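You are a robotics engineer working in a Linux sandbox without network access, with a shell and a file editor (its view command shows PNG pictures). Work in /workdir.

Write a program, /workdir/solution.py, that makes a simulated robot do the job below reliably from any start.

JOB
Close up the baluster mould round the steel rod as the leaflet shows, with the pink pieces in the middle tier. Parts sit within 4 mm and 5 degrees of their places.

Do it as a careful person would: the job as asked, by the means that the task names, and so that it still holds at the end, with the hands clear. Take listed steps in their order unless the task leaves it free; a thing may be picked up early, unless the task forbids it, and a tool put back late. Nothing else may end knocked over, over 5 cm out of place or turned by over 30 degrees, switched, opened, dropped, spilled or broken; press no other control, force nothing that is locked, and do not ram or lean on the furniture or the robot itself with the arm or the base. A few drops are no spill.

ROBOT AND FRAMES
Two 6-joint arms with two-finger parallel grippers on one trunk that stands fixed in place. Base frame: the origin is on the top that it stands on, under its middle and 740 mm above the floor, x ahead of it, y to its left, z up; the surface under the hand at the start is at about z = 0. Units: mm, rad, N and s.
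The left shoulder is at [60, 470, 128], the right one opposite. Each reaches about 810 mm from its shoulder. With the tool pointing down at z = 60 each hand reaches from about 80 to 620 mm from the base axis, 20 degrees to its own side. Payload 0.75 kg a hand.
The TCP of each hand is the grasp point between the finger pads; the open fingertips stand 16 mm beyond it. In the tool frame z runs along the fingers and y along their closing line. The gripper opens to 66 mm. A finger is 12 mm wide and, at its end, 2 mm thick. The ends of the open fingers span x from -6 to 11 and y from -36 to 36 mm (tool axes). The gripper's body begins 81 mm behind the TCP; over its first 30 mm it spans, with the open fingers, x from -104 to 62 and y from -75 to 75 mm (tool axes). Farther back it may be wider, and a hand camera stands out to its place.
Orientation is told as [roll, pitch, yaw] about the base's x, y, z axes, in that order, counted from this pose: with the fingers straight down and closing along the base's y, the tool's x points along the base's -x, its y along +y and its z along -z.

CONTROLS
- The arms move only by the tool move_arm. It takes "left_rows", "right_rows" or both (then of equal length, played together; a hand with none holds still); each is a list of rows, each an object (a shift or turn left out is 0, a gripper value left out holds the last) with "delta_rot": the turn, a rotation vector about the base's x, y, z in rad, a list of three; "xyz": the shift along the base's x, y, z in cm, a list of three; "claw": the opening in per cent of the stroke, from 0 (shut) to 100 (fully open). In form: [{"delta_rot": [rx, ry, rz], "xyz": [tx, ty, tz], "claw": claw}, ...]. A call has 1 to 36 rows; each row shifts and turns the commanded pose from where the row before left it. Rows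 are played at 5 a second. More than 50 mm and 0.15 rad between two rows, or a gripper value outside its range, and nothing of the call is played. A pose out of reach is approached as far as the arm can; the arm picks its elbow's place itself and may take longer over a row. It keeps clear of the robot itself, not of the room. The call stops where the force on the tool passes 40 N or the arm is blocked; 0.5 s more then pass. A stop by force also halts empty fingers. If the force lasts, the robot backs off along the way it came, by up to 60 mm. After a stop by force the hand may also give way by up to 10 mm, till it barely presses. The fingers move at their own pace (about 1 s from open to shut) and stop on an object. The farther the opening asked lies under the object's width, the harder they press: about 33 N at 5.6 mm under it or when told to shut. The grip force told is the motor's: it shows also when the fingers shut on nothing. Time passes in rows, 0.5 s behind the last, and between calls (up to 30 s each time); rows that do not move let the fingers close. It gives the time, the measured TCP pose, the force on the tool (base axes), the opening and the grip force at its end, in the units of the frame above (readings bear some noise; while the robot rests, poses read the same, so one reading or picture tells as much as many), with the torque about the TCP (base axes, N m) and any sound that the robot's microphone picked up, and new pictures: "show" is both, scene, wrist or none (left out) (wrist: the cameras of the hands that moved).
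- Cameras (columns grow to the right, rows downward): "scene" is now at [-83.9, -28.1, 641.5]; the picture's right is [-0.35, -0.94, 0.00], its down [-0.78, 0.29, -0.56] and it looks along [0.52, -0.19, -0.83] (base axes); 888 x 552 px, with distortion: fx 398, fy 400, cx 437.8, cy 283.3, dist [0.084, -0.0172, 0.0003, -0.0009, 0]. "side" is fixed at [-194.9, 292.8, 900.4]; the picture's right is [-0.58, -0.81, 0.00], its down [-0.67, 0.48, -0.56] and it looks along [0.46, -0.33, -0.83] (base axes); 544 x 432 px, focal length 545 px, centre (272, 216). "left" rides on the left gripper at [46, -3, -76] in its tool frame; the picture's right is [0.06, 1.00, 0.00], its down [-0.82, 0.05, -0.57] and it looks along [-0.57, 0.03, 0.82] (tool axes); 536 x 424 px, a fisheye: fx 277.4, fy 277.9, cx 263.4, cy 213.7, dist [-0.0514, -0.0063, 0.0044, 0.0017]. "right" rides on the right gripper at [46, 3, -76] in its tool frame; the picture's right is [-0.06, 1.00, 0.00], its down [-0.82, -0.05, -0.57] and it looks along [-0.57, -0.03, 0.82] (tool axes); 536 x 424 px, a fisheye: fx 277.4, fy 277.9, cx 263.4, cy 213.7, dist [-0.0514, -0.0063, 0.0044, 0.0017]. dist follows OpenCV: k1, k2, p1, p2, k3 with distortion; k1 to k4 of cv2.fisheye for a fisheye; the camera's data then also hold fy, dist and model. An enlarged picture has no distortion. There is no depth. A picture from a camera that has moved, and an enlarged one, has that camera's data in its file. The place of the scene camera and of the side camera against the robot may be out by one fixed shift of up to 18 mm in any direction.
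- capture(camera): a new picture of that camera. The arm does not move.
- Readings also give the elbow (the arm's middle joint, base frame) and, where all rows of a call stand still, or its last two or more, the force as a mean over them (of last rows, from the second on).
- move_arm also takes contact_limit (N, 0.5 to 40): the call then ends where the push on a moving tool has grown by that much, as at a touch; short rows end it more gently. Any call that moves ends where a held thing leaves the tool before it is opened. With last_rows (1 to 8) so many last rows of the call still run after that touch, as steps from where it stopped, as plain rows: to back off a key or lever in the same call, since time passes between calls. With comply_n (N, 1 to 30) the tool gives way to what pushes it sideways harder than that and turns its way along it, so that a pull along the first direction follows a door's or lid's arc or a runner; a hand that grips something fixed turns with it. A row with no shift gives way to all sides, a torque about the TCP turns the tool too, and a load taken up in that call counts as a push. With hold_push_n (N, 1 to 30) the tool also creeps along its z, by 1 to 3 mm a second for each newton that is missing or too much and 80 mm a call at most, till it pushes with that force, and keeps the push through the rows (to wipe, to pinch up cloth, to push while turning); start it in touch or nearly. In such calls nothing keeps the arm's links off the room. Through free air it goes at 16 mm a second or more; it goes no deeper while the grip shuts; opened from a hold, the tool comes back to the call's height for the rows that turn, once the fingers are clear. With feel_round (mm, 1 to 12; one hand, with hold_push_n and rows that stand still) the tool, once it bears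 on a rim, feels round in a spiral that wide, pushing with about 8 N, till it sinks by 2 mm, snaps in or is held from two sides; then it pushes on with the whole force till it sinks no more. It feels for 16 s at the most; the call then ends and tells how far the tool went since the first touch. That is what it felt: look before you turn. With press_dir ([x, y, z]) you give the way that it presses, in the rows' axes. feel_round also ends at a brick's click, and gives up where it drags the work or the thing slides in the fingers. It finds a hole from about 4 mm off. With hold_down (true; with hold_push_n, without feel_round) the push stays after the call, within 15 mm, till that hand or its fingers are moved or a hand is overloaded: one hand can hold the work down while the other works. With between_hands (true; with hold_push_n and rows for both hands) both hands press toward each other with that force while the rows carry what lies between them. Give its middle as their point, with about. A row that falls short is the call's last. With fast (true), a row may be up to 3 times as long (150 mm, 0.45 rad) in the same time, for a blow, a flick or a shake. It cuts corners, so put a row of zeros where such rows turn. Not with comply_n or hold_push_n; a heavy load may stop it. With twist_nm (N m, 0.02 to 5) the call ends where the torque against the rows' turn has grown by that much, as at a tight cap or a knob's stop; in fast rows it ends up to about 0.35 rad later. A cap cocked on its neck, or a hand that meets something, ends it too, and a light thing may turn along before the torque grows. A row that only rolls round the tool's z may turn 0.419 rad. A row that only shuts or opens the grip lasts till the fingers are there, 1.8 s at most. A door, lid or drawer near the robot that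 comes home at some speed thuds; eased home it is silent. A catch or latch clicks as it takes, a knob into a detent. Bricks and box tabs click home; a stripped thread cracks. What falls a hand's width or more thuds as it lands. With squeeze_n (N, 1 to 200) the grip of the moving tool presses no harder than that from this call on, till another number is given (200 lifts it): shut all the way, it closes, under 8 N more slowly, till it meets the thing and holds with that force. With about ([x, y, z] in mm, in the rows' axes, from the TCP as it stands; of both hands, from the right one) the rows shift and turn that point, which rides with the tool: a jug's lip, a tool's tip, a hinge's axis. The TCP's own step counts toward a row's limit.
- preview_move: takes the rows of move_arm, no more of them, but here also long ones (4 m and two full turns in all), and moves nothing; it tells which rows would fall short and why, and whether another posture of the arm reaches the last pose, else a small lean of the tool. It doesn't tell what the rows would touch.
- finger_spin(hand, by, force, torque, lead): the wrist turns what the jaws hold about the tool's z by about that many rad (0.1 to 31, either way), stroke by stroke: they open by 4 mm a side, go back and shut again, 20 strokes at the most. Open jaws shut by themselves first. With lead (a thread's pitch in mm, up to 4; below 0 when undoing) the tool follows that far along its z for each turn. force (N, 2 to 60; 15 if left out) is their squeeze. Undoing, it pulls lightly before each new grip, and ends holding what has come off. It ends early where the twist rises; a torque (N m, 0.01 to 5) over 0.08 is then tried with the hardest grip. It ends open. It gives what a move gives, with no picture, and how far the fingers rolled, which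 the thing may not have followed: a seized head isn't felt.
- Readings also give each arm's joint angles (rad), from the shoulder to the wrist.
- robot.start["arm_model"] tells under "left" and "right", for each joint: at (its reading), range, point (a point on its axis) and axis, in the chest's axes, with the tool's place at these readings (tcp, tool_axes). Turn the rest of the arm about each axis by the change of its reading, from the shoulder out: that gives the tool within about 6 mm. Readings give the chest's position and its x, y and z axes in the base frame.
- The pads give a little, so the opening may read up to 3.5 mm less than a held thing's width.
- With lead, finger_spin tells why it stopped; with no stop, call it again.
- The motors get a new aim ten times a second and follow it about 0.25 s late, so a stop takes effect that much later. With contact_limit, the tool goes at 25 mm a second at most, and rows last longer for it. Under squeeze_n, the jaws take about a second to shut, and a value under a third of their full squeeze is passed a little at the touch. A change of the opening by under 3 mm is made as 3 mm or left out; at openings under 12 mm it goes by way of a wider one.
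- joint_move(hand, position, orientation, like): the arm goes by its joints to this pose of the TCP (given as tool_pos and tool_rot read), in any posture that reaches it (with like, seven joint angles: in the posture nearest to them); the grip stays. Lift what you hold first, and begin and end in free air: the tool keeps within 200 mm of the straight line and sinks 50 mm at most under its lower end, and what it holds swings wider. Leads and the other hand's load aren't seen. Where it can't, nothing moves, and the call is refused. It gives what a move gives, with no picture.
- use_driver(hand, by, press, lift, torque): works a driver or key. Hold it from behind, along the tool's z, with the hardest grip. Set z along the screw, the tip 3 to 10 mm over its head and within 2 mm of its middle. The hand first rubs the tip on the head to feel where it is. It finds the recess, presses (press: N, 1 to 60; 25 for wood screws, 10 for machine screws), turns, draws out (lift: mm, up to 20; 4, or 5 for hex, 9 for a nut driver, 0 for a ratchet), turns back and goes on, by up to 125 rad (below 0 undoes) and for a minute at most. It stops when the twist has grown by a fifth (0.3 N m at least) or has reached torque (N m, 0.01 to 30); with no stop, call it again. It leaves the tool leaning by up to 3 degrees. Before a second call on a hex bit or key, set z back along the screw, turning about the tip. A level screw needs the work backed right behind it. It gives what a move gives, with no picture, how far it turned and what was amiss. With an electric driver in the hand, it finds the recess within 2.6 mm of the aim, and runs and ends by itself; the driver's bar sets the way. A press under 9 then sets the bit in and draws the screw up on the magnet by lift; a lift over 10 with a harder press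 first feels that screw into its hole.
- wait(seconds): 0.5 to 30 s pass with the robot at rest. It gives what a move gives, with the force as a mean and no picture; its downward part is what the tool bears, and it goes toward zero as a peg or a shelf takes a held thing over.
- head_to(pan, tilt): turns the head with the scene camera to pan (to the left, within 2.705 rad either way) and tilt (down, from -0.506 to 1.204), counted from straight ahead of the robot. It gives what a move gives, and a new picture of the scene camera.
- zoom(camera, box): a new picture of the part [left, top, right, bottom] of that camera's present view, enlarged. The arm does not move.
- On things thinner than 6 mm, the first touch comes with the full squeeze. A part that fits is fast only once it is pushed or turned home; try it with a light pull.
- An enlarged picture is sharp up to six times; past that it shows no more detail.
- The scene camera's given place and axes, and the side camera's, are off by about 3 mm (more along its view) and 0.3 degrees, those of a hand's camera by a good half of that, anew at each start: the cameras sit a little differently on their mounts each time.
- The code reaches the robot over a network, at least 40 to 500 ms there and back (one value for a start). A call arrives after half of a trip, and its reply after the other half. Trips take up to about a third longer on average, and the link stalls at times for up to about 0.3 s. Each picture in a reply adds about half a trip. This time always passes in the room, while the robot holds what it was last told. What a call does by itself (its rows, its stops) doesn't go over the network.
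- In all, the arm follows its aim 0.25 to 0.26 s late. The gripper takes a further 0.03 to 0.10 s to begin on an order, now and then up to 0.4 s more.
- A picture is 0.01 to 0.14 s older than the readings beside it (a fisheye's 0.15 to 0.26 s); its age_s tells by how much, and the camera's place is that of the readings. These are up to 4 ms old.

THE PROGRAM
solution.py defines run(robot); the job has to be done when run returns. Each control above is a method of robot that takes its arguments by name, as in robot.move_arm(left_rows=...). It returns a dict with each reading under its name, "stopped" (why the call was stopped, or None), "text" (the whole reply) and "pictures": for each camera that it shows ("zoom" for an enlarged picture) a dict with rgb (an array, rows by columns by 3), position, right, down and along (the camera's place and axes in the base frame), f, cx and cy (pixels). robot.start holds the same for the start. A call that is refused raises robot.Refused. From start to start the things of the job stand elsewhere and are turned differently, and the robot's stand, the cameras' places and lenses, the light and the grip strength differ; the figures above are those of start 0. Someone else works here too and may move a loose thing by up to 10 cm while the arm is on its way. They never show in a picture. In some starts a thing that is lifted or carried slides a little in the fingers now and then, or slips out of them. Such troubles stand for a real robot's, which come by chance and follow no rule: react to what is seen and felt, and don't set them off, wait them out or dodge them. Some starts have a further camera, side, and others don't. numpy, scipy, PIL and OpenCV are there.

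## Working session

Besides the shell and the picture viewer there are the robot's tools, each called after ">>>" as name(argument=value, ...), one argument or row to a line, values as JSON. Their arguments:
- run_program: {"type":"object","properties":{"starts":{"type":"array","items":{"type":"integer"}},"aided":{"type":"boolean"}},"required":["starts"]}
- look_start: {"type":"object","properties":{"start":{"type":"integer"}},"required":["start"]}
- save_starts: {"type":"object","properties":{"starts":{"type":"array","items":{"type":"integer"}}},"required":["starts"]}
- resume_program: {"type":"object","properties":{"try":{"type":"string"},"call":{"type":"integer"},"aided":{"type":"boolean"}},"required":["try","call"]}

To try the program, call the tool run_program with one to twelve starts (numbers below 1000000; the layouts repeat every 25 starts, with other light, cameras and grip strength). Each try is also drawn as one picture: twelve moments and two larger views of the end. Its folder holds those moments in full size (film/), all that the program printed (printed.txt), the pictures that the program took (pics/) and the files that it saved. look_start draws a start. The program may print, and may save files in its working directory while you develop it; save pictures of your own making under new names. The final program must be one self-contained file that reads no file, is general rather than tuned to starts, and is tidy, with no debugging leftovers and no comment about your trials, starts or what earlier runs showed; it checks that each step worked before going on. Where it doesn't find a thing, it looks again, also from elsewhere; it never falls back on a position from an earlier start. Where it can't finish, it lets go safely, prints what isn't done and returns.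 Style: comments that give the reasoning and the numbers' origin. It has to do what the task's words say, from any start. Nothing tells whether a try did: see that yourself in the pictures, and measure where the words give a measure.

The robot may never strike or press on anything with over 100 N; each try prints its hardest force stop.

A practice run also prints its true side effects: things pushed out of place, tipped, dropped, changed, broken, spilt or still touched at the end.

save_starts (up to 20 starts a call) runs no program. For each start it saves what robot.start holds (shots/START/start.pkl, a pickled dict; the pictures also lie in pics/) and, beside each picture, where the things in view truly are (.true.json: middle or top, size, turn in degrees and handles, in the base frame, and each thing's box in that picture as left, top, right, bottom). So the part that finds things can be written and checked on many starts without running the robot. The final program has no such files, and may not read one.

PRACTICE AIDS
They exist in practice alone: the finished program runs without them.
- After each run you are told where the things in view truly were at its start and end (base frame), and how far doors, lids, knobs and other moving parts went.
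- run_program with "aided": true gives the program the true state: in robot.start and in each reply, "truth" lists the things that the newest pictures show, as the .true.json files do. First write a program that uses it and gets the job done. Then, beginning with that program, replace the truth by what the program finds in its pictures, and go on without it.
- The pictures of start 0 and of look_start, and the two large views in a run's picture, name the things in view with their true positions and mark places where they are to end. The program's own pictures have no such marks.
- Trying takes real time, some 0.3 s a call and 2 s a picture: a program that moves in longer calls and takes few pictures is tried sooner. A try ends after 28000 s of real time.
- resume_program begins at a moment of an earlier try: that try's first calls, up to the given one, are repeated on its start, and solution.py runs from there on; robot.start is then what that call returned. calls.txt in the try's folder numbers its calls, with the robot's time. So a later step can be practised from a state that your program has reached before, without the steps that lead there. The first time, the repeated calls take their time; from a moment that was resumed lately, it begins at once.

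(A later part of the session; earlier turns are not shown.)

```bash
cd /workdir; cat dev/f_plan.py
```

```text
# ----------------------------------------------------------------------------- planning
class Part:
    def __init__(self, name, shape, T):
        self.name, self.shape, self.T = name, shape, T

    @property
    def middle(self):
        return apply(self.T, self.shape.middle)

    @property
    def bottom(self):
        return apply(self.T, self.shape.points)[:, 2].min()


def bodies(parts):
    return [(part.shape, part.T) for part in parts]


class Room:
    """What an arm must keep off: the table, the robot's own stands and a box round each part."""

    # The camera's pole with its foot, and each arm's foot plate and turret, measured on pictures.
    STANDS = [((-50, -50, 0), (50, 50, 70)), ((-60, -25, 0), (25, 25, 700))] + [
        ((60 - r, y - r, 0), (60 + r, y + r, top)) for y in (-470, 470) for r, top in ((100, 20), (75, 180))]

    def __init__(self, parts):
        boxes = [(np.eye(4), low, high) for low, high in self.STANDS]
        boxes += [(part.T, low, high) for part in parts for low, high in part.shape.boxes]
        self.frames = np.array([inv(T @ pose(np.add(low, high) / 2)) for T, low, high in boxes])
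        self.halves = np.array([np.subtract(high, low) / 2 for _, low, high in boxes])

    def gaps(self, points):
        """Each point's distance from the nearest box; below zero inside one."""
        local = points @ self.frames[:, :3, :3].transpose(0, 2, 1) + self.frames[:, None, :3, 3]
        beyond = abs(local) - self.halves[:, None]
        return (np.linalg.norm(beyond.clip(0), axis=-1) + beyond.max(-1).clip(None, 0)).min(0)

    def clearance(self, arm, q, points):
        """The least room round the forearm (40 mm thick each way) and these points of the tool frame."""
        placed = apply(arm.corrected(arm.chain.forward(q)), points)
        forearm = np.linspace(*arm.chain.links(q), 12)
        return min(self.gaps(placed).min(), placed[:, 2].min(), self.gaps(forearm).min() - 40)


BODY = Hand(0).body_points()


def hand_points(opening, shape=None, held=None):
    """Points on the hand, and on a part that it holds, in the tool frame."""
    load = [apply(held, box_points(low, high, 14)) for low, high in shape.boxes] if shape else []
    return np.concatenate([Hand(opening).finger_points(), BODY, *load])


def route(arm, start, goal, room, points, margin=28.0):
    """Postures that lead to `goal` as low as keeps `margin` of room: the readings may be 20 mm out on the way.

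    The hand rises at both ends to one level, and is drawn in there as far as the arm's reach or the room asks.
    """
    def least(a, b):
        count = int(abs(b - a).max() / 0.04) + 2
        return min(room.clearance(arm, q, points) for q in np.linspace(a, b, count))

    @cache
    def via(end, level, tuck):
        """The raised posture at one end, and the room to spare on the way up. An end may itself be in a tight spot."""
        q = (start, goal)[end]
        T, inward = arm.chain.forward(q), -np.array([np.cos(q[0]), np.sin(q[0]), 0])
        up = arm.chain.inverse(shifted(T, UP * max(level - T[2, 3], 0) + inward * tuck), q)
        if arm.chain.slack(up) < min(0.02, arm.chain.slack(q) - 0.01):
            return up, -np.inf
        return up, least(q, up) - min(margin, room.clearance(arm, q, points) - 2)

    lowest = min(arm.chain.forward(q)[2, 3] for q in (start, goal))
    tucks = (0, 50, 110, 180, -60)
    options = [(level, a, b) for level in np.arange(lowest, 420, 25) for a in tucks for b in tucks]
    best = (-0.5 * margin, None)
    for level, a, b in sorted(options, key=lambda option: option[0] + 0.4 * (abs(option[1]) + abs(option[2]))):
        vias, spares = zip(via(0, level, a), via(1, level, b))
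        if min(spares) > best[0] + 1:
            spare = min(*spares, least(*vias) - margin)
            if spare >= 0:
                return [*vias, goal]
            best = max(best, (spare - 1, [*vias, goal]), key=first)
    if best[1] is None:
        raise Setback(f"the {arm.side} arm finds no clear way")
    return best[1]


def leaning(tips, lean, camera_up):
    """A grasp that closes along y with the fingertips at `tips`, the hand leaning toward +x by `lean` degrees."""
    R = rot([0, np.radians(lean), 0]) @ FINGERS_DOWN
    if (lean >= 0) != camera_up:
        R = R @ rot(UP * np.pi)
    return pose(np.array(tips) - 16 * R[:, 2], R)


def turns(count):
    return [flat(0, 0, 0, 2 * np.pi * k / count) for k in range(count)]


def end_over_end(shape):
    """The half turn about y that swaps a part's top and foot."""
    return nudged(STILL, np.array([0, 0, 0, 0, np.pi, 0]), shape.middle)


def resting(shape, roll=0, pitch=0):
    """A part rolled about x, then pitched about y (degrees), lying on the table with its middle over the origin."""
    part = Part("", shape, pose(rotation=Rotation.from_euler("xy", (roll, pitch), degrees=True).as_matrix()))
    return shifted(part.T, -np.r_[part.middle[:2], part.bottom])


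# How a kind of part is taken and put. grasps: (tool pose in the part's frame, cost). gap: the opening on the way
# in. width: what the opening reads in a good grip, the part's width less the pads' give. alike: turns that leave
# the part looking the same. lift: how far it goes straight up when picked. If it is only shifted, it is let go at
# the pose `rest` and comes to lie at `lands`.
Handling = namedtuple("Handling", "grasps gap width alike lift rest lands", defaults=(None, None))


def half_handling():
    """A half is taken at one end, between its parting face and its back: no other flat faces fit the fingers.

    The tips go to the middle of what the cavity leaves of the parting face, 6 mm below the spigot.
    """
    grasps = [(leaning((side * (41 - lean / 40), 22, 36), side * lean, up), abs(lean - 28) / 20 + 0.8 * (not up))
              for side in (1, -1) for lean in (4, 12, 20, 28, 36, 44) for up in (True, False)]
    return Handling(grasps, 60, (40, 47), [STILL, end_over_end(WHITE)], 45, resting(WHITE))


def lug_handling(shape):
    """A frame or the plate is taken across a lug; the tips stay 4 mm above the table."""
    grasps = [(leaning((69, 0, 4), lean, up), abs(lean - 25) / 30 + 0.2 * (not up))
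              for lean in (0, 8, 16, 24, 32, 40) for up in (True, False)]
    return Handling(grasps, 42, (17, 23), turns(2), 40, resting(shape))


def spout_handling():
    """The spout is taken across its cone, with the pads past the middle."""
    grasps = [(leaning((-lean / 8, 0, 20), lean, up), abs(lean - 25) / 30 + 0.5 * (not up))
              for lean in (10, 20, 30, 40) for up in (True, False)]
    return Handling(grasps, 66, (45, 53), turns(12), 40, resting(SPOUT))


def rod_handling():
    """The rod is taken low down and from the side, so that its top passes the hand's body and camera."""
    grasps = [(leaning((-3, 0, height), lean, False), abs(lean - 40) / 20 + (height - 70) / 30)
              for lean in (30, 35, 40, 45, 50) for height in (70, 80, 90)]
    return Handling(grasps, 34, (3.5, 9), turns(12) + [end_over_end(ROD) @ turn for turn in turns(12)], 62)


HANDLING = {WHITE: half_handling(), PINK: half_handling(), FRAME: lug_handling(FRAME), PLATE: lug_handling(PLATE),
            SPOUT: spout_handling(), ROD: rod_handling()}


def turning(shape, rolls, tips, **changes):
    """For a part that has fallen by one of these `rolls`: a hand that leans 45 degrees can give it a quarter turn."""
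    grasps = [(inv(resting(shape, roll)) @ leaning(tips, lean, up), abs(lean - 45) / 20 + 0.3 * (not up))
              for roll in rolls for lean in (37, 45, 53) for up in (True, False)]
    return HANDLING[shape]._replace(grasps=grasps, **changes)


# The usual grasps also take a half that stands on its end, and a rod or spout that lies on its side. So a half on
# its face or back is stood on its end, held between top and foot; a spout on its rim is laid on its cone, which
# tapers by 6 degrees. The plate on its top is raised on a lug to 15 degrees past upright, and tips over.
TURNING = {shape: turning(shape, (90, -90), (30, 0, 24), gap=66, width=(46, 53), rest=resting(shape, 0, -90))
           for shape in (WHITE, PINK)}
TURNING[SPOUT] = turning(SPOUT, (180,), (-4, 0, 12), rest=resting(SPOUT, 180, -96))
TURNING[PLATE] = turning(PLATE, (180,), (69, 0, 6), rest=pose((70, 0, 0)) @ resting(PLATE, 180, -105),
                         lands=resting(PLATE))
STANDOFF = 75  # mm back along the fingers, where the hand first looks at a part


# Which arm takes which part how. `start` is the part's pose as the grasp counts it, and `turn` takes the frame
# of `seat` to that count. `entry` is where the part arrives, as a shift in the seat's frame. `step` is the
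# leaflet's step that this does, or None if the part is only shifted on the table.
Plan = namedtuple("Plan", "cost arm part way grasp start seat turn entry step")


def strain(arm, poses):
    """The cost of holding the hand at these poses, which follow one another, and the first posture."""
    postures = [arm.joints(poses[0])]
    for T in poses[1:]:
        postures.append(arm.joints(T, postures[-1]))
    slack = min(map(arm.chain.slack, postures))
    return (np.inf if slack < 0.06 else 6 * max(0.3 - slack, 0)), postures


def crowding(room, arm, q, opening, target=None):
    """The cost of having little room round the fingers and the hand's body."""
    hand = arm.corrected(arm.chain.forward(q))
    fingers = apply(hand, Hand(opening).finger_points())
    if fingers[:, 2].min() < -4:  # a tip's corner may touch the table
        return np.inf
    fingers = room.gaps(fingers).min()
    body = room.clearance(arm, q, BODY)
    if target is not None:
        body = min(body, Room([target]).gaps(apply(hand, BODY)).min())
    if fingers < 0.5 or body < 6:
        return np.inf
    return max(5 - fingers, 0) / 2.5 + max(10 - fingers, 0) / 20 + max(20 - body, 0) / 8


def blindness(eye, arm, shape, T, hand):
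    """The share of a part that the hand and its forearm hide from the scene camera."""
    points = apply(T, shape.filling[::len(shape.filling) // 61])
    return 1 - unhidden(points, eye, arm.bodies(hand, 25)).mean()


def entries(step):
    """Where a part may arrive, 30 mm or more clear of the stack, as shifts in its seat's frame."""
    if step is None:
        return [(0, 0, 45)]
    if step.shape in (WHITE, PINK):  # from behind, since its cavity is open toward the rod
        return [(x, 48, 38) for x in (0, -45, 45)]
    return [(0, 0, 58)] if step.shape is ROD else [(0, 0, max(232 - step.height, 44))]  # the rod ends at 200


def arriving(T, seat, entry):
    return shifted(T, rot(UP * yaw_of(seat)) @ entry)


def from_above(way, T, grasp):
    """The turns of a part at T with which this grasp points the fingers down, give or take 70 degrees."""
    return [turn for turn in way.alike if (T @ turn @ grasp)[2, 2] < -0.34]


def ways_to_put(arm, shape, way, grasp, seat, step, room, eye):
    """For one grasp: (cost, the turn of the seat, the entry, the posture there)."""
    for turn in from_above(way, seat, grasp):
        hand = seat @ turn @ grasp
        for entry in entries(step):
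            cost, postures = strain(arm, [hand @ pose((0, 0, -50)), hand, arriving(hand, seat, entry)])
            if cost < np.inf:
                cost += crowding(room, arm, postures[1], np.mean(way.width) + 4) + 0.5 * abs(postures[1][3])
            if cost < np.inf:
                yield cost + 3 * blindness(eye, arm, shape, seat, hand) + abs(entry[0]) / 300, turn, entry, postures[-1]


def ways_to_take(arm, part, way, grasp, room, eye):
    """For one grasp: (cost, the part, its pose turned as the grasp counts it, the posture there)."""
    for turn in from_above(way, part.T, grasp):
        hand = part.T @ turn @ grasp
        cost, postures = strain(arm, [hand @ pose((0, 0, -STANDOFF)), hand, shifted(hand, UP * way.lift)])
        if cost < np.inf:
            cost += crowding(room, arm, postures[1], way.gap, part) + 0.3 * abs(postures[1][3])
        if cost < np.inf:
            cost += max(25 - room.clearance(arm, postures[0], hand_points(way.gap)), 0) / 5
            yield cost + blindness(eye, arm, part.shape, part.T, hand), part, part.T @ turn, postures[1]


def plans(arms, parts, way, seat, step, things, eye, mates=()):
    """Every way to bring one of these like parts to the seat. A finger may brush its `mates` there."""
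    whole = Room([thing for thing in things if thing not in mates])
    rooms = [Room([thing for thing in things if thing is not part]) for part in parts]
    found = []
    for arm in arms:
        for grasp, grasp_cost in way.grasps:
            takes = [take for part, room in zip(parts, rooms) for take in ways_to_take(arm, part, way, grasp, room, eye)]
            puts = list(ways_to_put(arm, parts[0].shape, way, grasp, seat, step, whole, eye)) if takes else []
            for take_cost, part, start, q in takes if puts else ():
                costs = [put[0] + 0.25 * abs(put[3] - q).max() for put in puts]
                _, turn, entry, _ = puts[np.argmin(costs)]
                found.append(Plan(grasp_cost + take_cost + min(costs), arm, part, way, grasp, start, seat, turn, entry, step))
    return found
```

```bash
cd /workdir; sed -n 1,300p dev/g_job.py
```

```text
# ----------------------------------------------------------------------------- the job
# The leaflet's steps: the part, the height of its foot, its turn against the base, and how deep it goes into its fit.
Step = namedtuple("Step", "name shape height turn depth")
STEPS = [Step("rod", ROD, 10, 0, 20),
         Step("far half of tier 1", WHITE, 30, 0, 7), Step("near half of tier 1", WHITE, 30, np.pi, 7),
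         Step("lower frame", FRAME, 72, 0, 8),
         Step("far half of tier 2", PINK, 80, 0, 7), Step("near half of tier 2", PINK, 80, np.pi, 7),
         Step("upper frame", FRAME, 122, 0, 8),
         Step("far half of tier 3", WHITE, 130, 0, 7), Step("near half of tier 3", WHITE, 130, np.pi, 7),
         Step("top plate", PLATE, 172, 0, 8), Step("spout", SPOUT, 181.5, 0, 10)]
NAMES = {HOLDER: "rod holder", WHITE: "white half", PINK: "pink half", FRAME: "frame", PLATE: "top plate", SPOUT: "spout"}
# How a part can lie, upright first: roll and pitch, and the turn on the table after which it looks the same.
HALF_LIES = [(0, 0, 360), (90, 0, 180), (-90, 0, 180), (0, 90, 360)]
LIES = {WHITE: HALF_LIES, PINK: HALF_LIES, FRAME: [(0, 0, 180)], PLATE: [(0, 0, 180), (180, 0, 180)],
        SPOUT: [(0, 0, 1), (180, 0, 1), (0, 84, 360)], ROD: [(0, 90, 180)], BASE: [(0, 0, 180)], HOLDER: [(0, 0, 90)]}
ROUND = (ROD, SPOUT)
OVER_ROD = (FRAME, PLATE, SPOUT)
PARKED = np.array([0, -0.15, 1.57, 0, 1.72, 0])  # drawn in, fingers down, outside the scene camera's view of the parts
# A tier's second half goes in tipped back on the rear edge of its foot, which leaves room for a finger between it
# and its mate. At 12 degrees its shoulder just meets the rim. Let go, it rocks forward into its place.
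TIPPED = nudged(STILL, np.array([0, -0.8, 0, -np.radians(12), 0, 0]), np.array([0, 38.4, 0]))


def poise(step):
    return TIPPED if step.turn else STILL


def on_table(point, margin):
    return -margin < point[0] < 720 + margin and abs(point[1]) < 720 + margin


def stances(shape, upset):
    """The poses in which a part is sought: only upright ones, unless something may have fallen."""
    return [flat(0, 0, 0, np.radians(angle)) @ (resting(shape, roll, pitch) if roll or pitch else STILL)
            for roll, pitch, period in LIES[shape][:None if upset else 1]
            for angle in range(0, period, 3 if shape is ROD else 10)]


def leeway(part, shift, tilt, turn):
    """`spread` for a part: a round one shows no turn while it stands upright, so none is sought."""
    return spread(shift, (tilt, tilt, 0.01 if part.shape in ROUND and abs(part.T[2, 2]) > 0.9 else turn))


def slop(part):
    """How far a part may be from where it was measured or seated. Only the rod can lean in a seat."""
    return leeway(part, (1, 1, 0.3), 1.5 if part.shape is ROD else 0.3, 1)


def corners(shape):
    """The points at a part's foot that have to go into its fit."""
    if shape in ROUND:
        return np.zeros((1, 3))
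    return lattice((-46, 0 if shape in (WHITE, PINK) else -40, 0), (46, 40, 0), 999)


def misfit(shape, T, seat):
    """How far a part's corners are from their places: the most sideways, the lowest and the highest above them."""
    off = apply(T, corners(shape)) - apply(seat, corners(shape))
    return radius_of(off).max(), off[:, 2].min(), off[:, 2].max()


def merit_of(fits):
    weights = np.sqrt([fit.count for fit in fits])
    return weights @ [fit.support for fit in fits] / max(1 + weights.sum(), 12)


class Job:
    def __init__(self, robot):
        self.head = Head(robot)
        self.arms = [Arm(robot, "left"), Arm(robot, "right")]
        self.others, self.loose, self.stack = [], [], []
        self.plan = None

    @property
    def things(self):
        return self.others + self.loose + self.stack

    @property
    def steps_left(self):
        return STEPS[max(len(self.stack) - 1, 0):]

    def besides(self, part):
        return [thing for thing in self.things if thing is not part]

    def seat(self, step):
        return self.stack[0].T @ flat(0, 0, step.height, step.turn)

    # ------------------------------------------------------------------------- finding
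    def find(self, view, shape, count, upset=False, sigma=spread((6, 6, 0.6), (0.3, 0.3, 6))):
        """Up to `count` parts of a kind that aren't known yet, each borne out by an enlarged picture."""
        def apart(T, poses):
            return all(norm(apply(T, shape.middle) - apply(other, shape.middle)) > 45 for other in poses)

        # A fallen part looks much alike from several sides, so more guesses are tried, and a better fit is asked.
        tries, angle, enough = (count + 29, 0.3, 0.8) if upset else (count + 7, 0.6, 0.7)
        known, hidden = [thing.T for thing in self.things if thing.shape is shape], bodies(self.things)
        sure, fits, tried = [], [], []
        for _, T in sightings(view, shape, stances(shape, upset), on_table, [(shape, T) for T in known]):
            if not apart(T, known + sure + [old for old in tried if norm(between(T, old)[3:]) < angle]):
                continue
            tried.append(T)
            close = self.head.close((shape, T))
            fit = search(close, shape, T, sigma, hidden)[0]
            if upset and 0.3 < fit.support < enough:  # it may lean on another thing
                askew = search(close, shape, fit.T, spread(4, 5), hidden)[0]
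                fit = askew if askew.good(max(fit.support + 0.1, 0.75)) else fit
            fits.append(fit)
            sure += [fit.T] * int(fit.good(enough))
            if len(sure) == count or len(tried) == tries:
                break
        found = []
        for fit in sorted(fits, key=lambda fit: -fit.support):
            if fit.good() and apart(fit.T, known + found):
                found.append(fit.T)
        return found[:count]

    def outlooks(self):
        """Wide pictures: the usual one, then with the head turned to either side and toward the robot's own foot."""
        pan, tilt = self.head.home
        for angles in ((pan, tilt), (pan + 0.5, tilt), (pan - 0.5, tilt), (pan, 1.2)):
            yield self.head.wide(angles)

    def survey(self):
        """Find the base, which is screwed down level and so tells the scene camera's error, then all the rest."""
        for arm in self.arms:  # up first: the hands start only a little above the rod
            arm.sweep([arm.q + [0, -0.2, 0.08, 0, 0.1, 0], np.r_[arm.q[0], PARKED[1:]], PARKED])
        for view in self.outlooks():
            found = self.find(view, BASE, 1, sigma=spread(10, (1, 1, 6)))
            if found:
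                break
        else:
            raise Setback("the base isn't found")
        T = found[0]
        self.head.settle(flat(T[0, 3], T[1, 3], 0, yaw_of(T)) @ inv(T))
        self.stack.append(Part("base", BASE, flat(T[0, 3], T[1, 3], 0, wrap(yaw_of(T), np.pi) % -np.pi)))
        leans = [flat(0, 0, 0, np.radians(angle)) @ pose(rotation=rot([-0.47, 0, 0])) for angle in range(-120, -59, 5)]
        self.others += [Part("leaflet", LEAFLET, T) for _, T in sightings(self.head.last, LEAFLET, leans, on_table)[:1]]
        self.take_stock(False)

    def missing(self, shape):
        needed = 1 if shape is HOLDER else sum(step.shape is shape for step in self.steps_left)
        return max(needed - sum(thing.shape is shape for thing in self.others + self.loose), 0)

    def close_up(self, part):
        """An enlarged picture of a part, and what may hide it there."""
        self.head.face(part)
        hidden = bodies(self.besides(part)) + [body for arm in self.arms for body in arm.bodies()]
        return self.head.close((part.shape, part.T)), hidden

    def is_held(self, part):
        return any(part is arm.load for arm in self.arms)

    def still_there(self, part):
        """Whether an enlarged picture bears out a part's pose, or shows too little of it to tell."""
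        if self.is_held(part):
            return True
        view, hidden = self.close_up(part)
        fit = polish(view, part.shape, part.T, slop(part), hidden)
        return fit.good(0.55) or fit.count < 60

    def trace(self, part):
        """A part that was let go or lost above the table may be home, or askew in its seat. If not, it is sought anew."""
        step = self.steps_left[0]
        if part.shape is step.shape:
            part.T = self.seat(step)
            view, hidden = self.close_up(part)
            home = polish(view, part.shape, part.T, slop(part), hidden)
            askew = search(view, part.shape, part.T, leeway(part, 4, 4, 4), hidden)[0]
            if home.good(max(askew.support - 0.04, 0.62)):
                part.T = home.T
                return self.seated(part)
            if askew.good(0.7):
                part.T = askew.T
                return
        self.loose.remove(part)

    def seated(self, part):
        self.loose.remove(part)
        self.stack.append(part)

    def find_rod(self, upset):
        """The rod stands in its holder, 6 mm up, unless that is seen empty and the rod is found on the table."""
        rods = [Part("rod", ROD, thing.T @ pose((0, 0, 6))) for thing in self.others if thing.shape is HOLDER]
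        if upset and not any(map(self.still_there, rods)):
            for view in self.outlooks():
                for T in self.find(view, ROD, 1, True):
                    return [Part("rod", ROD, T)]
        return rods

    def take_stock(self, upset):
        """With the arms parked: keep the things that are still in their places, and look for the rest."""
        astray = [part for part in self.loose if part.bottom > 9 and not self.is_held(part)]
        self.others = [thing for thing in self.others if thing.shape is LEAFLET or self.still_there(thing)]
        self.loose = [part for part in self.loose if part in astray or self.still_there(part)]
        while len(self.stack) > 1 and not self.still_there(self.stack[-1]):
            astray.insert(0, self.stack.pop())
            self.loose.append(astray[0])
        for part in astray:
            self.trace(part)
        for view in self.outlooks():
            for shape, name in NAMES.items():
                if self.missing(shape):
                    found = [Part(name, shape, T) for T in self.find(view, shape, self.missing(shape), upset)]
                    (self.others if shape is HOLDER else self.loose).extend(found)
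            if not any(map(self.missing, NAMES)):
                break
        if self.missing(ROD):
            self.loose += self.find_rod(upset)

    # ------------------------------------------------------------------------- measuring
    def settle(self, arm, wrist, scene, free, marks, of_part=STILL, of_hand=STILL):
        """Fit some parts and the hand to both cameras at once, after a first move of the first part and the hand.

        `free` maps each part to its leeway. The scene camera sees these parts in the room; the hand's camera sees
        them, and the `marks`, from the hand. Returns the merit, the first part's own merit, the poses and the hand.
        """
        part = next(iter(free))
        hand, view = of_hand @ arm.true, wrist.moved(of_hand)
        poses = {thing: of_part @ thing.T if thing is part else thing.T for thing in self.things}
        sights = []
        for thing in [*free, *marks]:
            around = [(other.shape, T) for other, T in poses.items() if other is not thing]
            signs = [int(thing is other) for other in free]
            sights.append((view, thing.shape, poses[thing], around + [(Hand(arm.opening, ()), hand)], signs + [-1]))
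            if thing in free:
                sights.append((scene, thing.shape, poses[thing], around + arm.bodies(hand, arm.opening), signs + [0]))
        moves, fits = refine(sights, apply(poses[part], part.shape.middle), np.concatenate([*free.values(), spread(3, 1)]))
        found = {thing: move @ poses[thing] for thing, move in zip(free, moves)}
        return merit_of(fits), merit_of(fits[:2]), found, moves[-1] @ hand

    def hand_moves(self, arm, wrist, mark, sigma):
        """Moves of the hand that would explain where its camera sees a mark."""
        hidden = bodies(self.besides(mark)) + [(Hand(arm.opening, ()), arm.true)]
        return [mark.T @ inv(fit.T) for fit in search(wrist, mark.shape, mark.T, sigma, hidden, arm.true[:3, 3])]

    def sight_loose(self, arm, part, rough, play=None, marks=None):
        """Measure a part that isn't held, and the hand against it and its neighbours."""
        wrist, scene = arm.look(), self.head.close((part.shape, part.T))
        if marks is None:
            marks = [thing for thing in self.besides(part) if thing.shape not in (ROD, LEAFLET)]
            marks = sorted(marks, key=lambda thing: norm(thing.middle - part.middle))[:2]
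        if play is None:
            play = leeway(part, 0.5, 0.7, 1) if part.shape is ROD else leeway(part, (1, 1, 0.3), 0.1, 1)
        free = {part: play}
        best = self.settle(arm, wrist, scene, free, marks)
        if rough or best[1] < 0.75:
            hidden = bodies(self.besides(part)) + arm.bodies()
            moved = search(scene, part.shape, part.T, 3 * play, hidden)[0].T @ inv(part.T)
            moves = [STILL]
            for mark in [part, *marks[:1]]:
                moves += self.hand_moves(arm, wrist, mark, spread(9, 2.5) if rough else spread(4, 1.2))[:2]
            for move in moves:
                best = max(best, self.settle(arm, wrist, scene, free, marks, moved, move),
                           self.settle(arm, wrist, scene, free, marks, STILL, move), key=first)
        _, merit, found, hand = best
        if merit < (0.4 if part.shape is ROD else 0.58):
            raise Setback(f"the {part.name} isn't where it should be")
        part.T = found[part]
        arm.is_at(hand)

    def sight_held(self, arm, rough, near=(), marks=()):
        """Measure the part in the fingers, in the room and in the hand, together with the `near` parts of the stack."""
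        wrist, part, shape = arm.look(), arm.load, arm.load.shape
        scene = self.head.close(*bodies([part] if rough else [part, *near]))
        free = {part: leeway(part, 3, 3, 3), **{thing: leeway(thing, (0.7, 0.7, 0.2), 0.3, 0.6) for thing in near}}
        best = self.settle(arm, wrist, scene, free, marks)
        if rough or min(best[:2]) < 0.75:
            # Between the pads a part can slide along the tool's x and z and turn about its y.
            slid = search(wrist.moved(inv(arm.true)), shape, arm.held, spread((5, 1, 5), (2, 7, 2)),
                          [(Hand(arm.opening, ()), STILL)], 10 * UP)[0].T
            sigma = spread(7, 2) if rough else spread(2.5, 0.8)
            hidden = bodies(self.besides(part)) + arm.bodies()
            by_marks = [self.hand_moves(arm, wrist, mark, sigma)[0] for mark in [*near, *marks][:1]]
            far = abs(between(arm.held, slid) / spread(2, 2)).max() > 1
            for T in [arm.true @ slid] + [part.T] * int(far):
                for move in [STILL, search(scene, shape, T, sigma, hidden)[0].T @ inv(T), *by_marks]:
                    best = max(best, self.settle(arm, wrist, scene, free, marks, move @ T @ inv(part.T), move), key=first)
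        _, merit, found, hand = best
        if merit < 0.5:
            raise Setback(f"the {part.name} isn't seen in the fingers")
        for thing, T in found.items():
            thing.T = T
        arm.held = inv(hand) @ part.T
        arm.is_at(hand)

    # ------------------------------------------------------------------------- moving
    def travel(self, arm, goal, gap=None):
        points = hand_points(max(arm.opening, gap or 0), arm.load and arm.load.shape, arm.held)
        arm.sweep(route(arm, arm.q, goal, Room(self.besides(arm.load)), points), gap)

    def park(self, arm):
        if abs(arm.q - PARKED).max() > 0.15:
            self.travel(arm, PARKED)

    def pick(self, plan):
        arm, part, way = plan.arm, plan.part, plan.way
        part.T = plan.start
        self.head.face(part)
        self.travel(arm, arm.joints(part.T @ plan.grasp @ pose((0, 0, -STANDOFF))), way.gap)
        self.sight_loose(arm, part, True)
```

```bash
cd /workdir; sed -n 300,580p dev/g_job.py
```

```text
        self.sight_loose(arm, part, True)
        arm.move(part.T @ plan.grasp @ pose((0, 0, -32)), 2.5, tries=2)
        self.sight_loose(arm, part, False)
        arm.move(part.T @ plan.grasp, 1.5, pace=10)
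        self.sight_loose(arm, part, False)
        if arm.miss(part.T @ plan.grasp)[0] > 1.8:
            arm.move(part.T @ plan.grasp, 1.3)
        arm.grip(0)
        if not way.width[0] < arm.opening < way.width[1]:
            shut = arm.opening
            arm.grip(way.gap)
            raise Setback(f"the fingers shut to {shut} mm on the {part.name}")
        arm.load, arm.held, arm.width = part, inv(arm.true) @ part.T, arm.opening
        arm.friction.unsettle(0.004)
        arm.move(shifted(arm.true, UP * way.lift), 6, pace=8)
        self.sight_held(arm, False)

    def release(self, arm, wider=9):
        arm.relax()
        arm.load = None
        arm.grip(arm.opening + wider)
        arm.friction.unsettle(0.004)
        arm.move(arm.true @ pose((0, 0, -50)), 8, pace=6, tries=1)

    def set_down(self, plan, T):
        """Stand the held part on the table at this pose; by the readings alone if the cameras don't make it out."""
        arm = plan.arm
        self.travel(arm, arm.joints(shifted(T, UP * plan.way.lift) @ inv(arm.held)))
        self.head.face(plan.part)
        for height in (8, -3):  # in the end the soft arm presses it down lightly
            with suppress(Setback):
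                self.sight_held(arm, height > 0)
            if not arm.load:
                return
            arm.follow(arm.line(shifted(T, UP * height) @ inv(arm.held), 10 if height > 0 else 3), learn=height > 0)
        self.release(arm)

    def regroup(self, upset):
        """Get both hands out of the way, with whatever they hold, and see how things stand."""
        for arm in self.arms:
            fingers = apply(arm.true, Hand(arm.opening).finger_points())
            if not arm.load and Room(self.things).gaps(fingers).min() < 15:
                arm.move(arm.true @ pose((0, 0, -45)), 8, pace=8, tries=1)
            self.park(arm)
        self.take_stock(upset)

    # ------------------------------------------------------------------------- deciding
    def fittings(self, parts, step, things):
        return plans(self.arms, parts, HANDLING[step.shape], self.seat(step) @ poise(step), step, things,
                     self.head.last.eye, self.stack[-1:] if step.turn else ())

    def free_spots(self, part):
        """Places within the arms' easy reach that have room for a part; those on its way to the base first."""
        spots = np.array([(x, y, 0) for x in range(170, 500, 80) for y in range(-360, 361, 80)], float)
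        spare = Room(self.besides(part)).gaps(spots + 10 * UP) - part.shape.reach
        detour = radius_of(spots - part.middle) + radius_of(spots - self.stack[0].middle)
        return [spots[k] for k in np.argsort(detour - 4 * spare.clip(None, 60)) if spare[k] > 15]

    def shiftings(self, part, way, spot, step):
        """Plans to set a part down on a spot, such that it can be taken from there to its seat."""
        found = []
        for place in (pose(spot) @ heading for heading in turns(8)):
            moves = plans(self.arms, [part], way, place @ way.rest, None, self.things, self.head.last.eye, [part])
            landed = Part(part.name, part.shape, place @ (way.rest if way.lands is None else way.lands))
            onward = [plan.cost for plan in self.fittings([landed], step, self.besides(part))] if moves else []
            found += [plan._replace(cost=plan.cost + min(onward)) for plan in moves if onward]
        return found

    def options(self, step):
        """Lists of plans: straight to the seat, or else by way of a free spot, if a part lies awkwardly or has fallen."""
        parts = [part for part in self.loose if part.shape is step.shape]
        if not parts:
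            raise Setback(f"the {step.name} isn't found")
        place = apply(self.seat(step), step.shape.middle)
        parts = [part for part in parts if norm(part.middle - place) < 45] or parts  # one that hangs in the seat first
        yield self.fittings(parts, step, self.things)
        for part in parts if step.shape is not ROD else ():
            for spot in self.free_spots(part)[:5]:
                for ways in (HANDLING, TURNING):
                    if step.shape in ways:
                        yield self.shiftings(part, ways[step.shape], spot, step)

    def rehearse(self, plan):
        """Whether there is a clear way to the part and on into its seat, all within the arm's reach."""
        arm, way = plan.arm, plan.way
        taken, put = plan.start @ plan.grasp, plan.seat @ plan.turn @ plan.grasp
        poses = (taken @ pose((0, 0, -STANDOFF)), taken @ pose((0, 0, 6)), shifted(taken, UP * way.lift),
                 arriving(put, plan.seat, plan.entry), shifted(put, -6 * UP))
        standoff, grasp, lifted, entry, seated = map(arm.joints, poses)
        try:
            there = route(arm, arm.q, standoff, Room(self.things), hand_points(way.gap))
            loaded = hand_points(way.width[1], plan.part.shape, inv(plan.grasp))
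            onward = route(arm, lifted, entry, Room(self.besides(plan.part)), loaded)
        except Setback:
            return False
        return arm.can_follow(there + [grasp, lifted] + onward + [seated])

    def choose(self, step, failed):
        """The cheapest plan that can be done. One that is like a failed one costs more."""
        def cost(plan):
            return plan.cost + 0.6 * sum(old.arm is plan.arm and norm(between(old.grasp, plan.grasp)[3:]) < 0.5
                                         for old in failed)

        for options in self.options(step):
            for plan in sorted(options, key=cost)[:20]:
                if self.rehearse(plan):
                    return plan
        raise Setback(f"no arm can take the {step.name}")

    def attempt(self, failed):
        """The next step of the leaflet. After a setback a grip gets a second try; then the part is taken anew."""
        step, plan = self.steps_left[0], self.plan
        if plan and plan.arm.load and (sum(old is plan for old in failed) > 1 or plan.step not in (step, None)):
            self.set_down(plan, plan.start)
        if not (plan and plan.arm.load):
            plan = self.plan = self.choose(step, [old for old in failed if old])
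            for arm in self.arms:
                if arm is not plan.arm:
                    self.park(arm)
            self.pick(plan)
        if plan.step:
            Fitting(self, plan).carry_out()
        else:
            self.set_down(plan, plan.seat @ plan.turn)
            self.regroup(True)
        self.plan = None

    def build(self):
        """Step by step, with a fresh look at everything after a setback, when a part has been moved, and at the end."""
        failed = []
        for _ in range(4 * len(STEPS)):
            try:
                if failed or not self.steps_left or not all(map(self.still_there, self.loose)):
                    self.regroup(bool(failed))
                if not self.steps_left:
                    return
                self.attempt(failed)
                failed = []
            except Setback as why:
                print("setback:", why)
                failed.append(self.plan)
                if len(failed) == 8:
                    return

    def wind_up(self):
        """Leave nothing in the fingers, and the hands clear."""
        for arm in self.arms:
            if arm.load:
                with suppress(Setback):
                    self.set_down(self.plan, self.plan.start)
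            with suppress(Setback):
                self.park(arm)


class Fitting:
    """Bringing a held part into its seat on the stack."""

    def __init__(self, job, plan):
        step = self.step = plan.step
        self.job, self.plan = job, plan
        self.arm, self.part, self.shape = plan.arm, plan.part, step.shape
        self.turn = poise(step) @ plan.turn
        built = list(zip(job.stack[2:], STEPS[1:]))
        level = max([done.height for _, done in built if done.height < step.height], default=0)
        self.under = [part for part, done in built if done.height == level]
        self.near = self.under + [part for part, done in built if done.height == step.height]
        self.marks = [part for part in job.stack[::-1] if part.shape in (BASE, FRAME) and part not in self.near]

    def seat(self):
        """The seat on the parts below as they really lie: every fit has 1 mm of play each way."""
        base = self.job.stack[0].T
        below = [part.T for part in self.under] or [base]
        x, y, _ = np.mean([T[:3, 3] for T in below], 0)
        yaw = yaw_of(base) + np.mean([wrap(yaw_of(T) - yaw_of(base), np.pi) for T in below]) * (self.shape not in ROUND)
        return flat(x, y, self.step.height, yaw + self.step.turn)

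    def hand(self, seat, shift):
        """The hand's pose that has the part at this shift from a seat."""
        return seat @ pose(shift) @ self.turn @ inv(self.arm.held)

    def foot(self):
        return apply(self.arm.held, corners(self.shape).mean(0))

    def misfit(self):
        return misfit(self.shape, self.arm.true @ self.arm.held, self.seat() @ self.turn)

    def look(self, rough=False):
        self.job.sight_held(self.arm, rough, self.near, self.marks)

    def hover(self):
        """Get the part just above its rim, near enough for the chamfers and the sway to catch it."""
        above = (0, 2 * (self.shape in (WHITE, PINK)), self.step.depth + 6)  # a half stays shy of its mate
        for _ in range(4):
            self.arm.move(self.hand(self.seat(), above), 1.8, pace=12, point=self.foot())
            self.look()
            if self.arm.miss(self.hand(self.seat(), above), self.foot())[0] < 3:
                break

    def lower(self, sway):
        """Work the part down. The chamfers are too rough to steer it, but act as a ratchet while it circles.

        Each round aims only 4.5 mm below where the part is, which presses with some 3 N: more would twist it in
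        the fingers and make the soft arm skid.
        """
        arm, depth, bias, stalls = self.arm, self.step.depth, np.zeros(3), 0
        while stalls < 2:
            _, low, high = self.misfit()
            height = (low + high) / 2
            inside = height < depth - 3.5
            seat = blend(self.seat(), self.job.seat(self.step), 0.5 * inside)
            level = -2.5 if inside else min(height - 4.5, depth - 2)
            arm.wriggle(self.hand(seat, bias + UP * level), sway * (0.6 if inside else 1), self.foot())
            there = apply(inv(seat) @ arm.true, self.foot()) - apply(self.turn, corners(self.shape).mean(0))
            if inside:
                return
            bias = np.clip(bias - 0.5 * there * [1, 1, 0], -2, 2)
            stalls += there[2] > height - 1

    def is_in(self):
        """All corners are well past the chamfers, so that the part would slide home by itself."""
        return self.misfit()[2] < max(3.5, self.step.depth - 10) and tilt_of(inv(self.seat() @ self.turn) @ self.part.T) < 3.5

    def set_upright(self):
        """The rod's hole lets it lean by 2 degrees, which would take its middle 3 mm off."""
        for _ in range(3):
            if tilt_of(self.part.T) < 0.8:
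                return
            self.arm.move(self.hand(self.seat(), UP), 0.8, tries=1)
            self.look()

    def is_home(self):
        """Look at the part once it is let go."""
        seat = self.seat() @ self.plan.turn
        self.part.T = seat
        self.job.sight_loose(self.arm, self.part, False, leeway(self.part, 1.3, 2, 1.2), (self.near + self.marks)[:3])
        sideways, _, high = misfit(self.shape, self.part.T, seat)
        return sideways < 5 and high < 2.5 and tilt_of(self.part.T) < 3.5  # outside its fit it would lie 6 mm too high

    def carry_out(self):
        job, arm, part = self.job, self.arm, self.part
        job.head.face(job.stack[0])
        job.travel(arm, arm.joints(self.hand(self.seat(), self.plan.entry)))
        self.look(rough=True)
        if arm.miss(self.hand(self.seat(), self.plan.entry), self.foot())[0] > (4 if part.shape in OVER_ROD else 12):
            arm.move(self.hand(self.seat(), self.plan.entry), 3, point=self.foot(), tries=2)
        for attempt in range(8):
            if attempt % 2 == 0:
                self.hover()
            self.lower((1.5 if part.shape is ROD else 2) * (1 + 0.15 * attempt))
            self.look()
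            if self.is_in():
                break
        else:
            self.hover()
            arm.move(self.hand(self.seat(), self.plan.entry), 8, pace=10, tries=1)
            raise Setback("it doesn't go into its seat")
        if part.shape is ROD:
            self.set_upright()
        job.release(arm, 5 if self.step.turn else 20 if part.shape is ROD else 9)
        if not self.is_home():
            raise Setback("it doesn't lie in its seat")
        job.seated(part)


def run(robot):
    job = Job(robot)
    try:
        job.survey()
        job.build()
    except (Setback, robot.Refused) as why:
        print("stopped:", why)
    job.wind_up()
    if job.steps_left:
        print("not done:", ", ".join(step.name for step in job.steps_left))
    else:
        print("the mould is closed")
```

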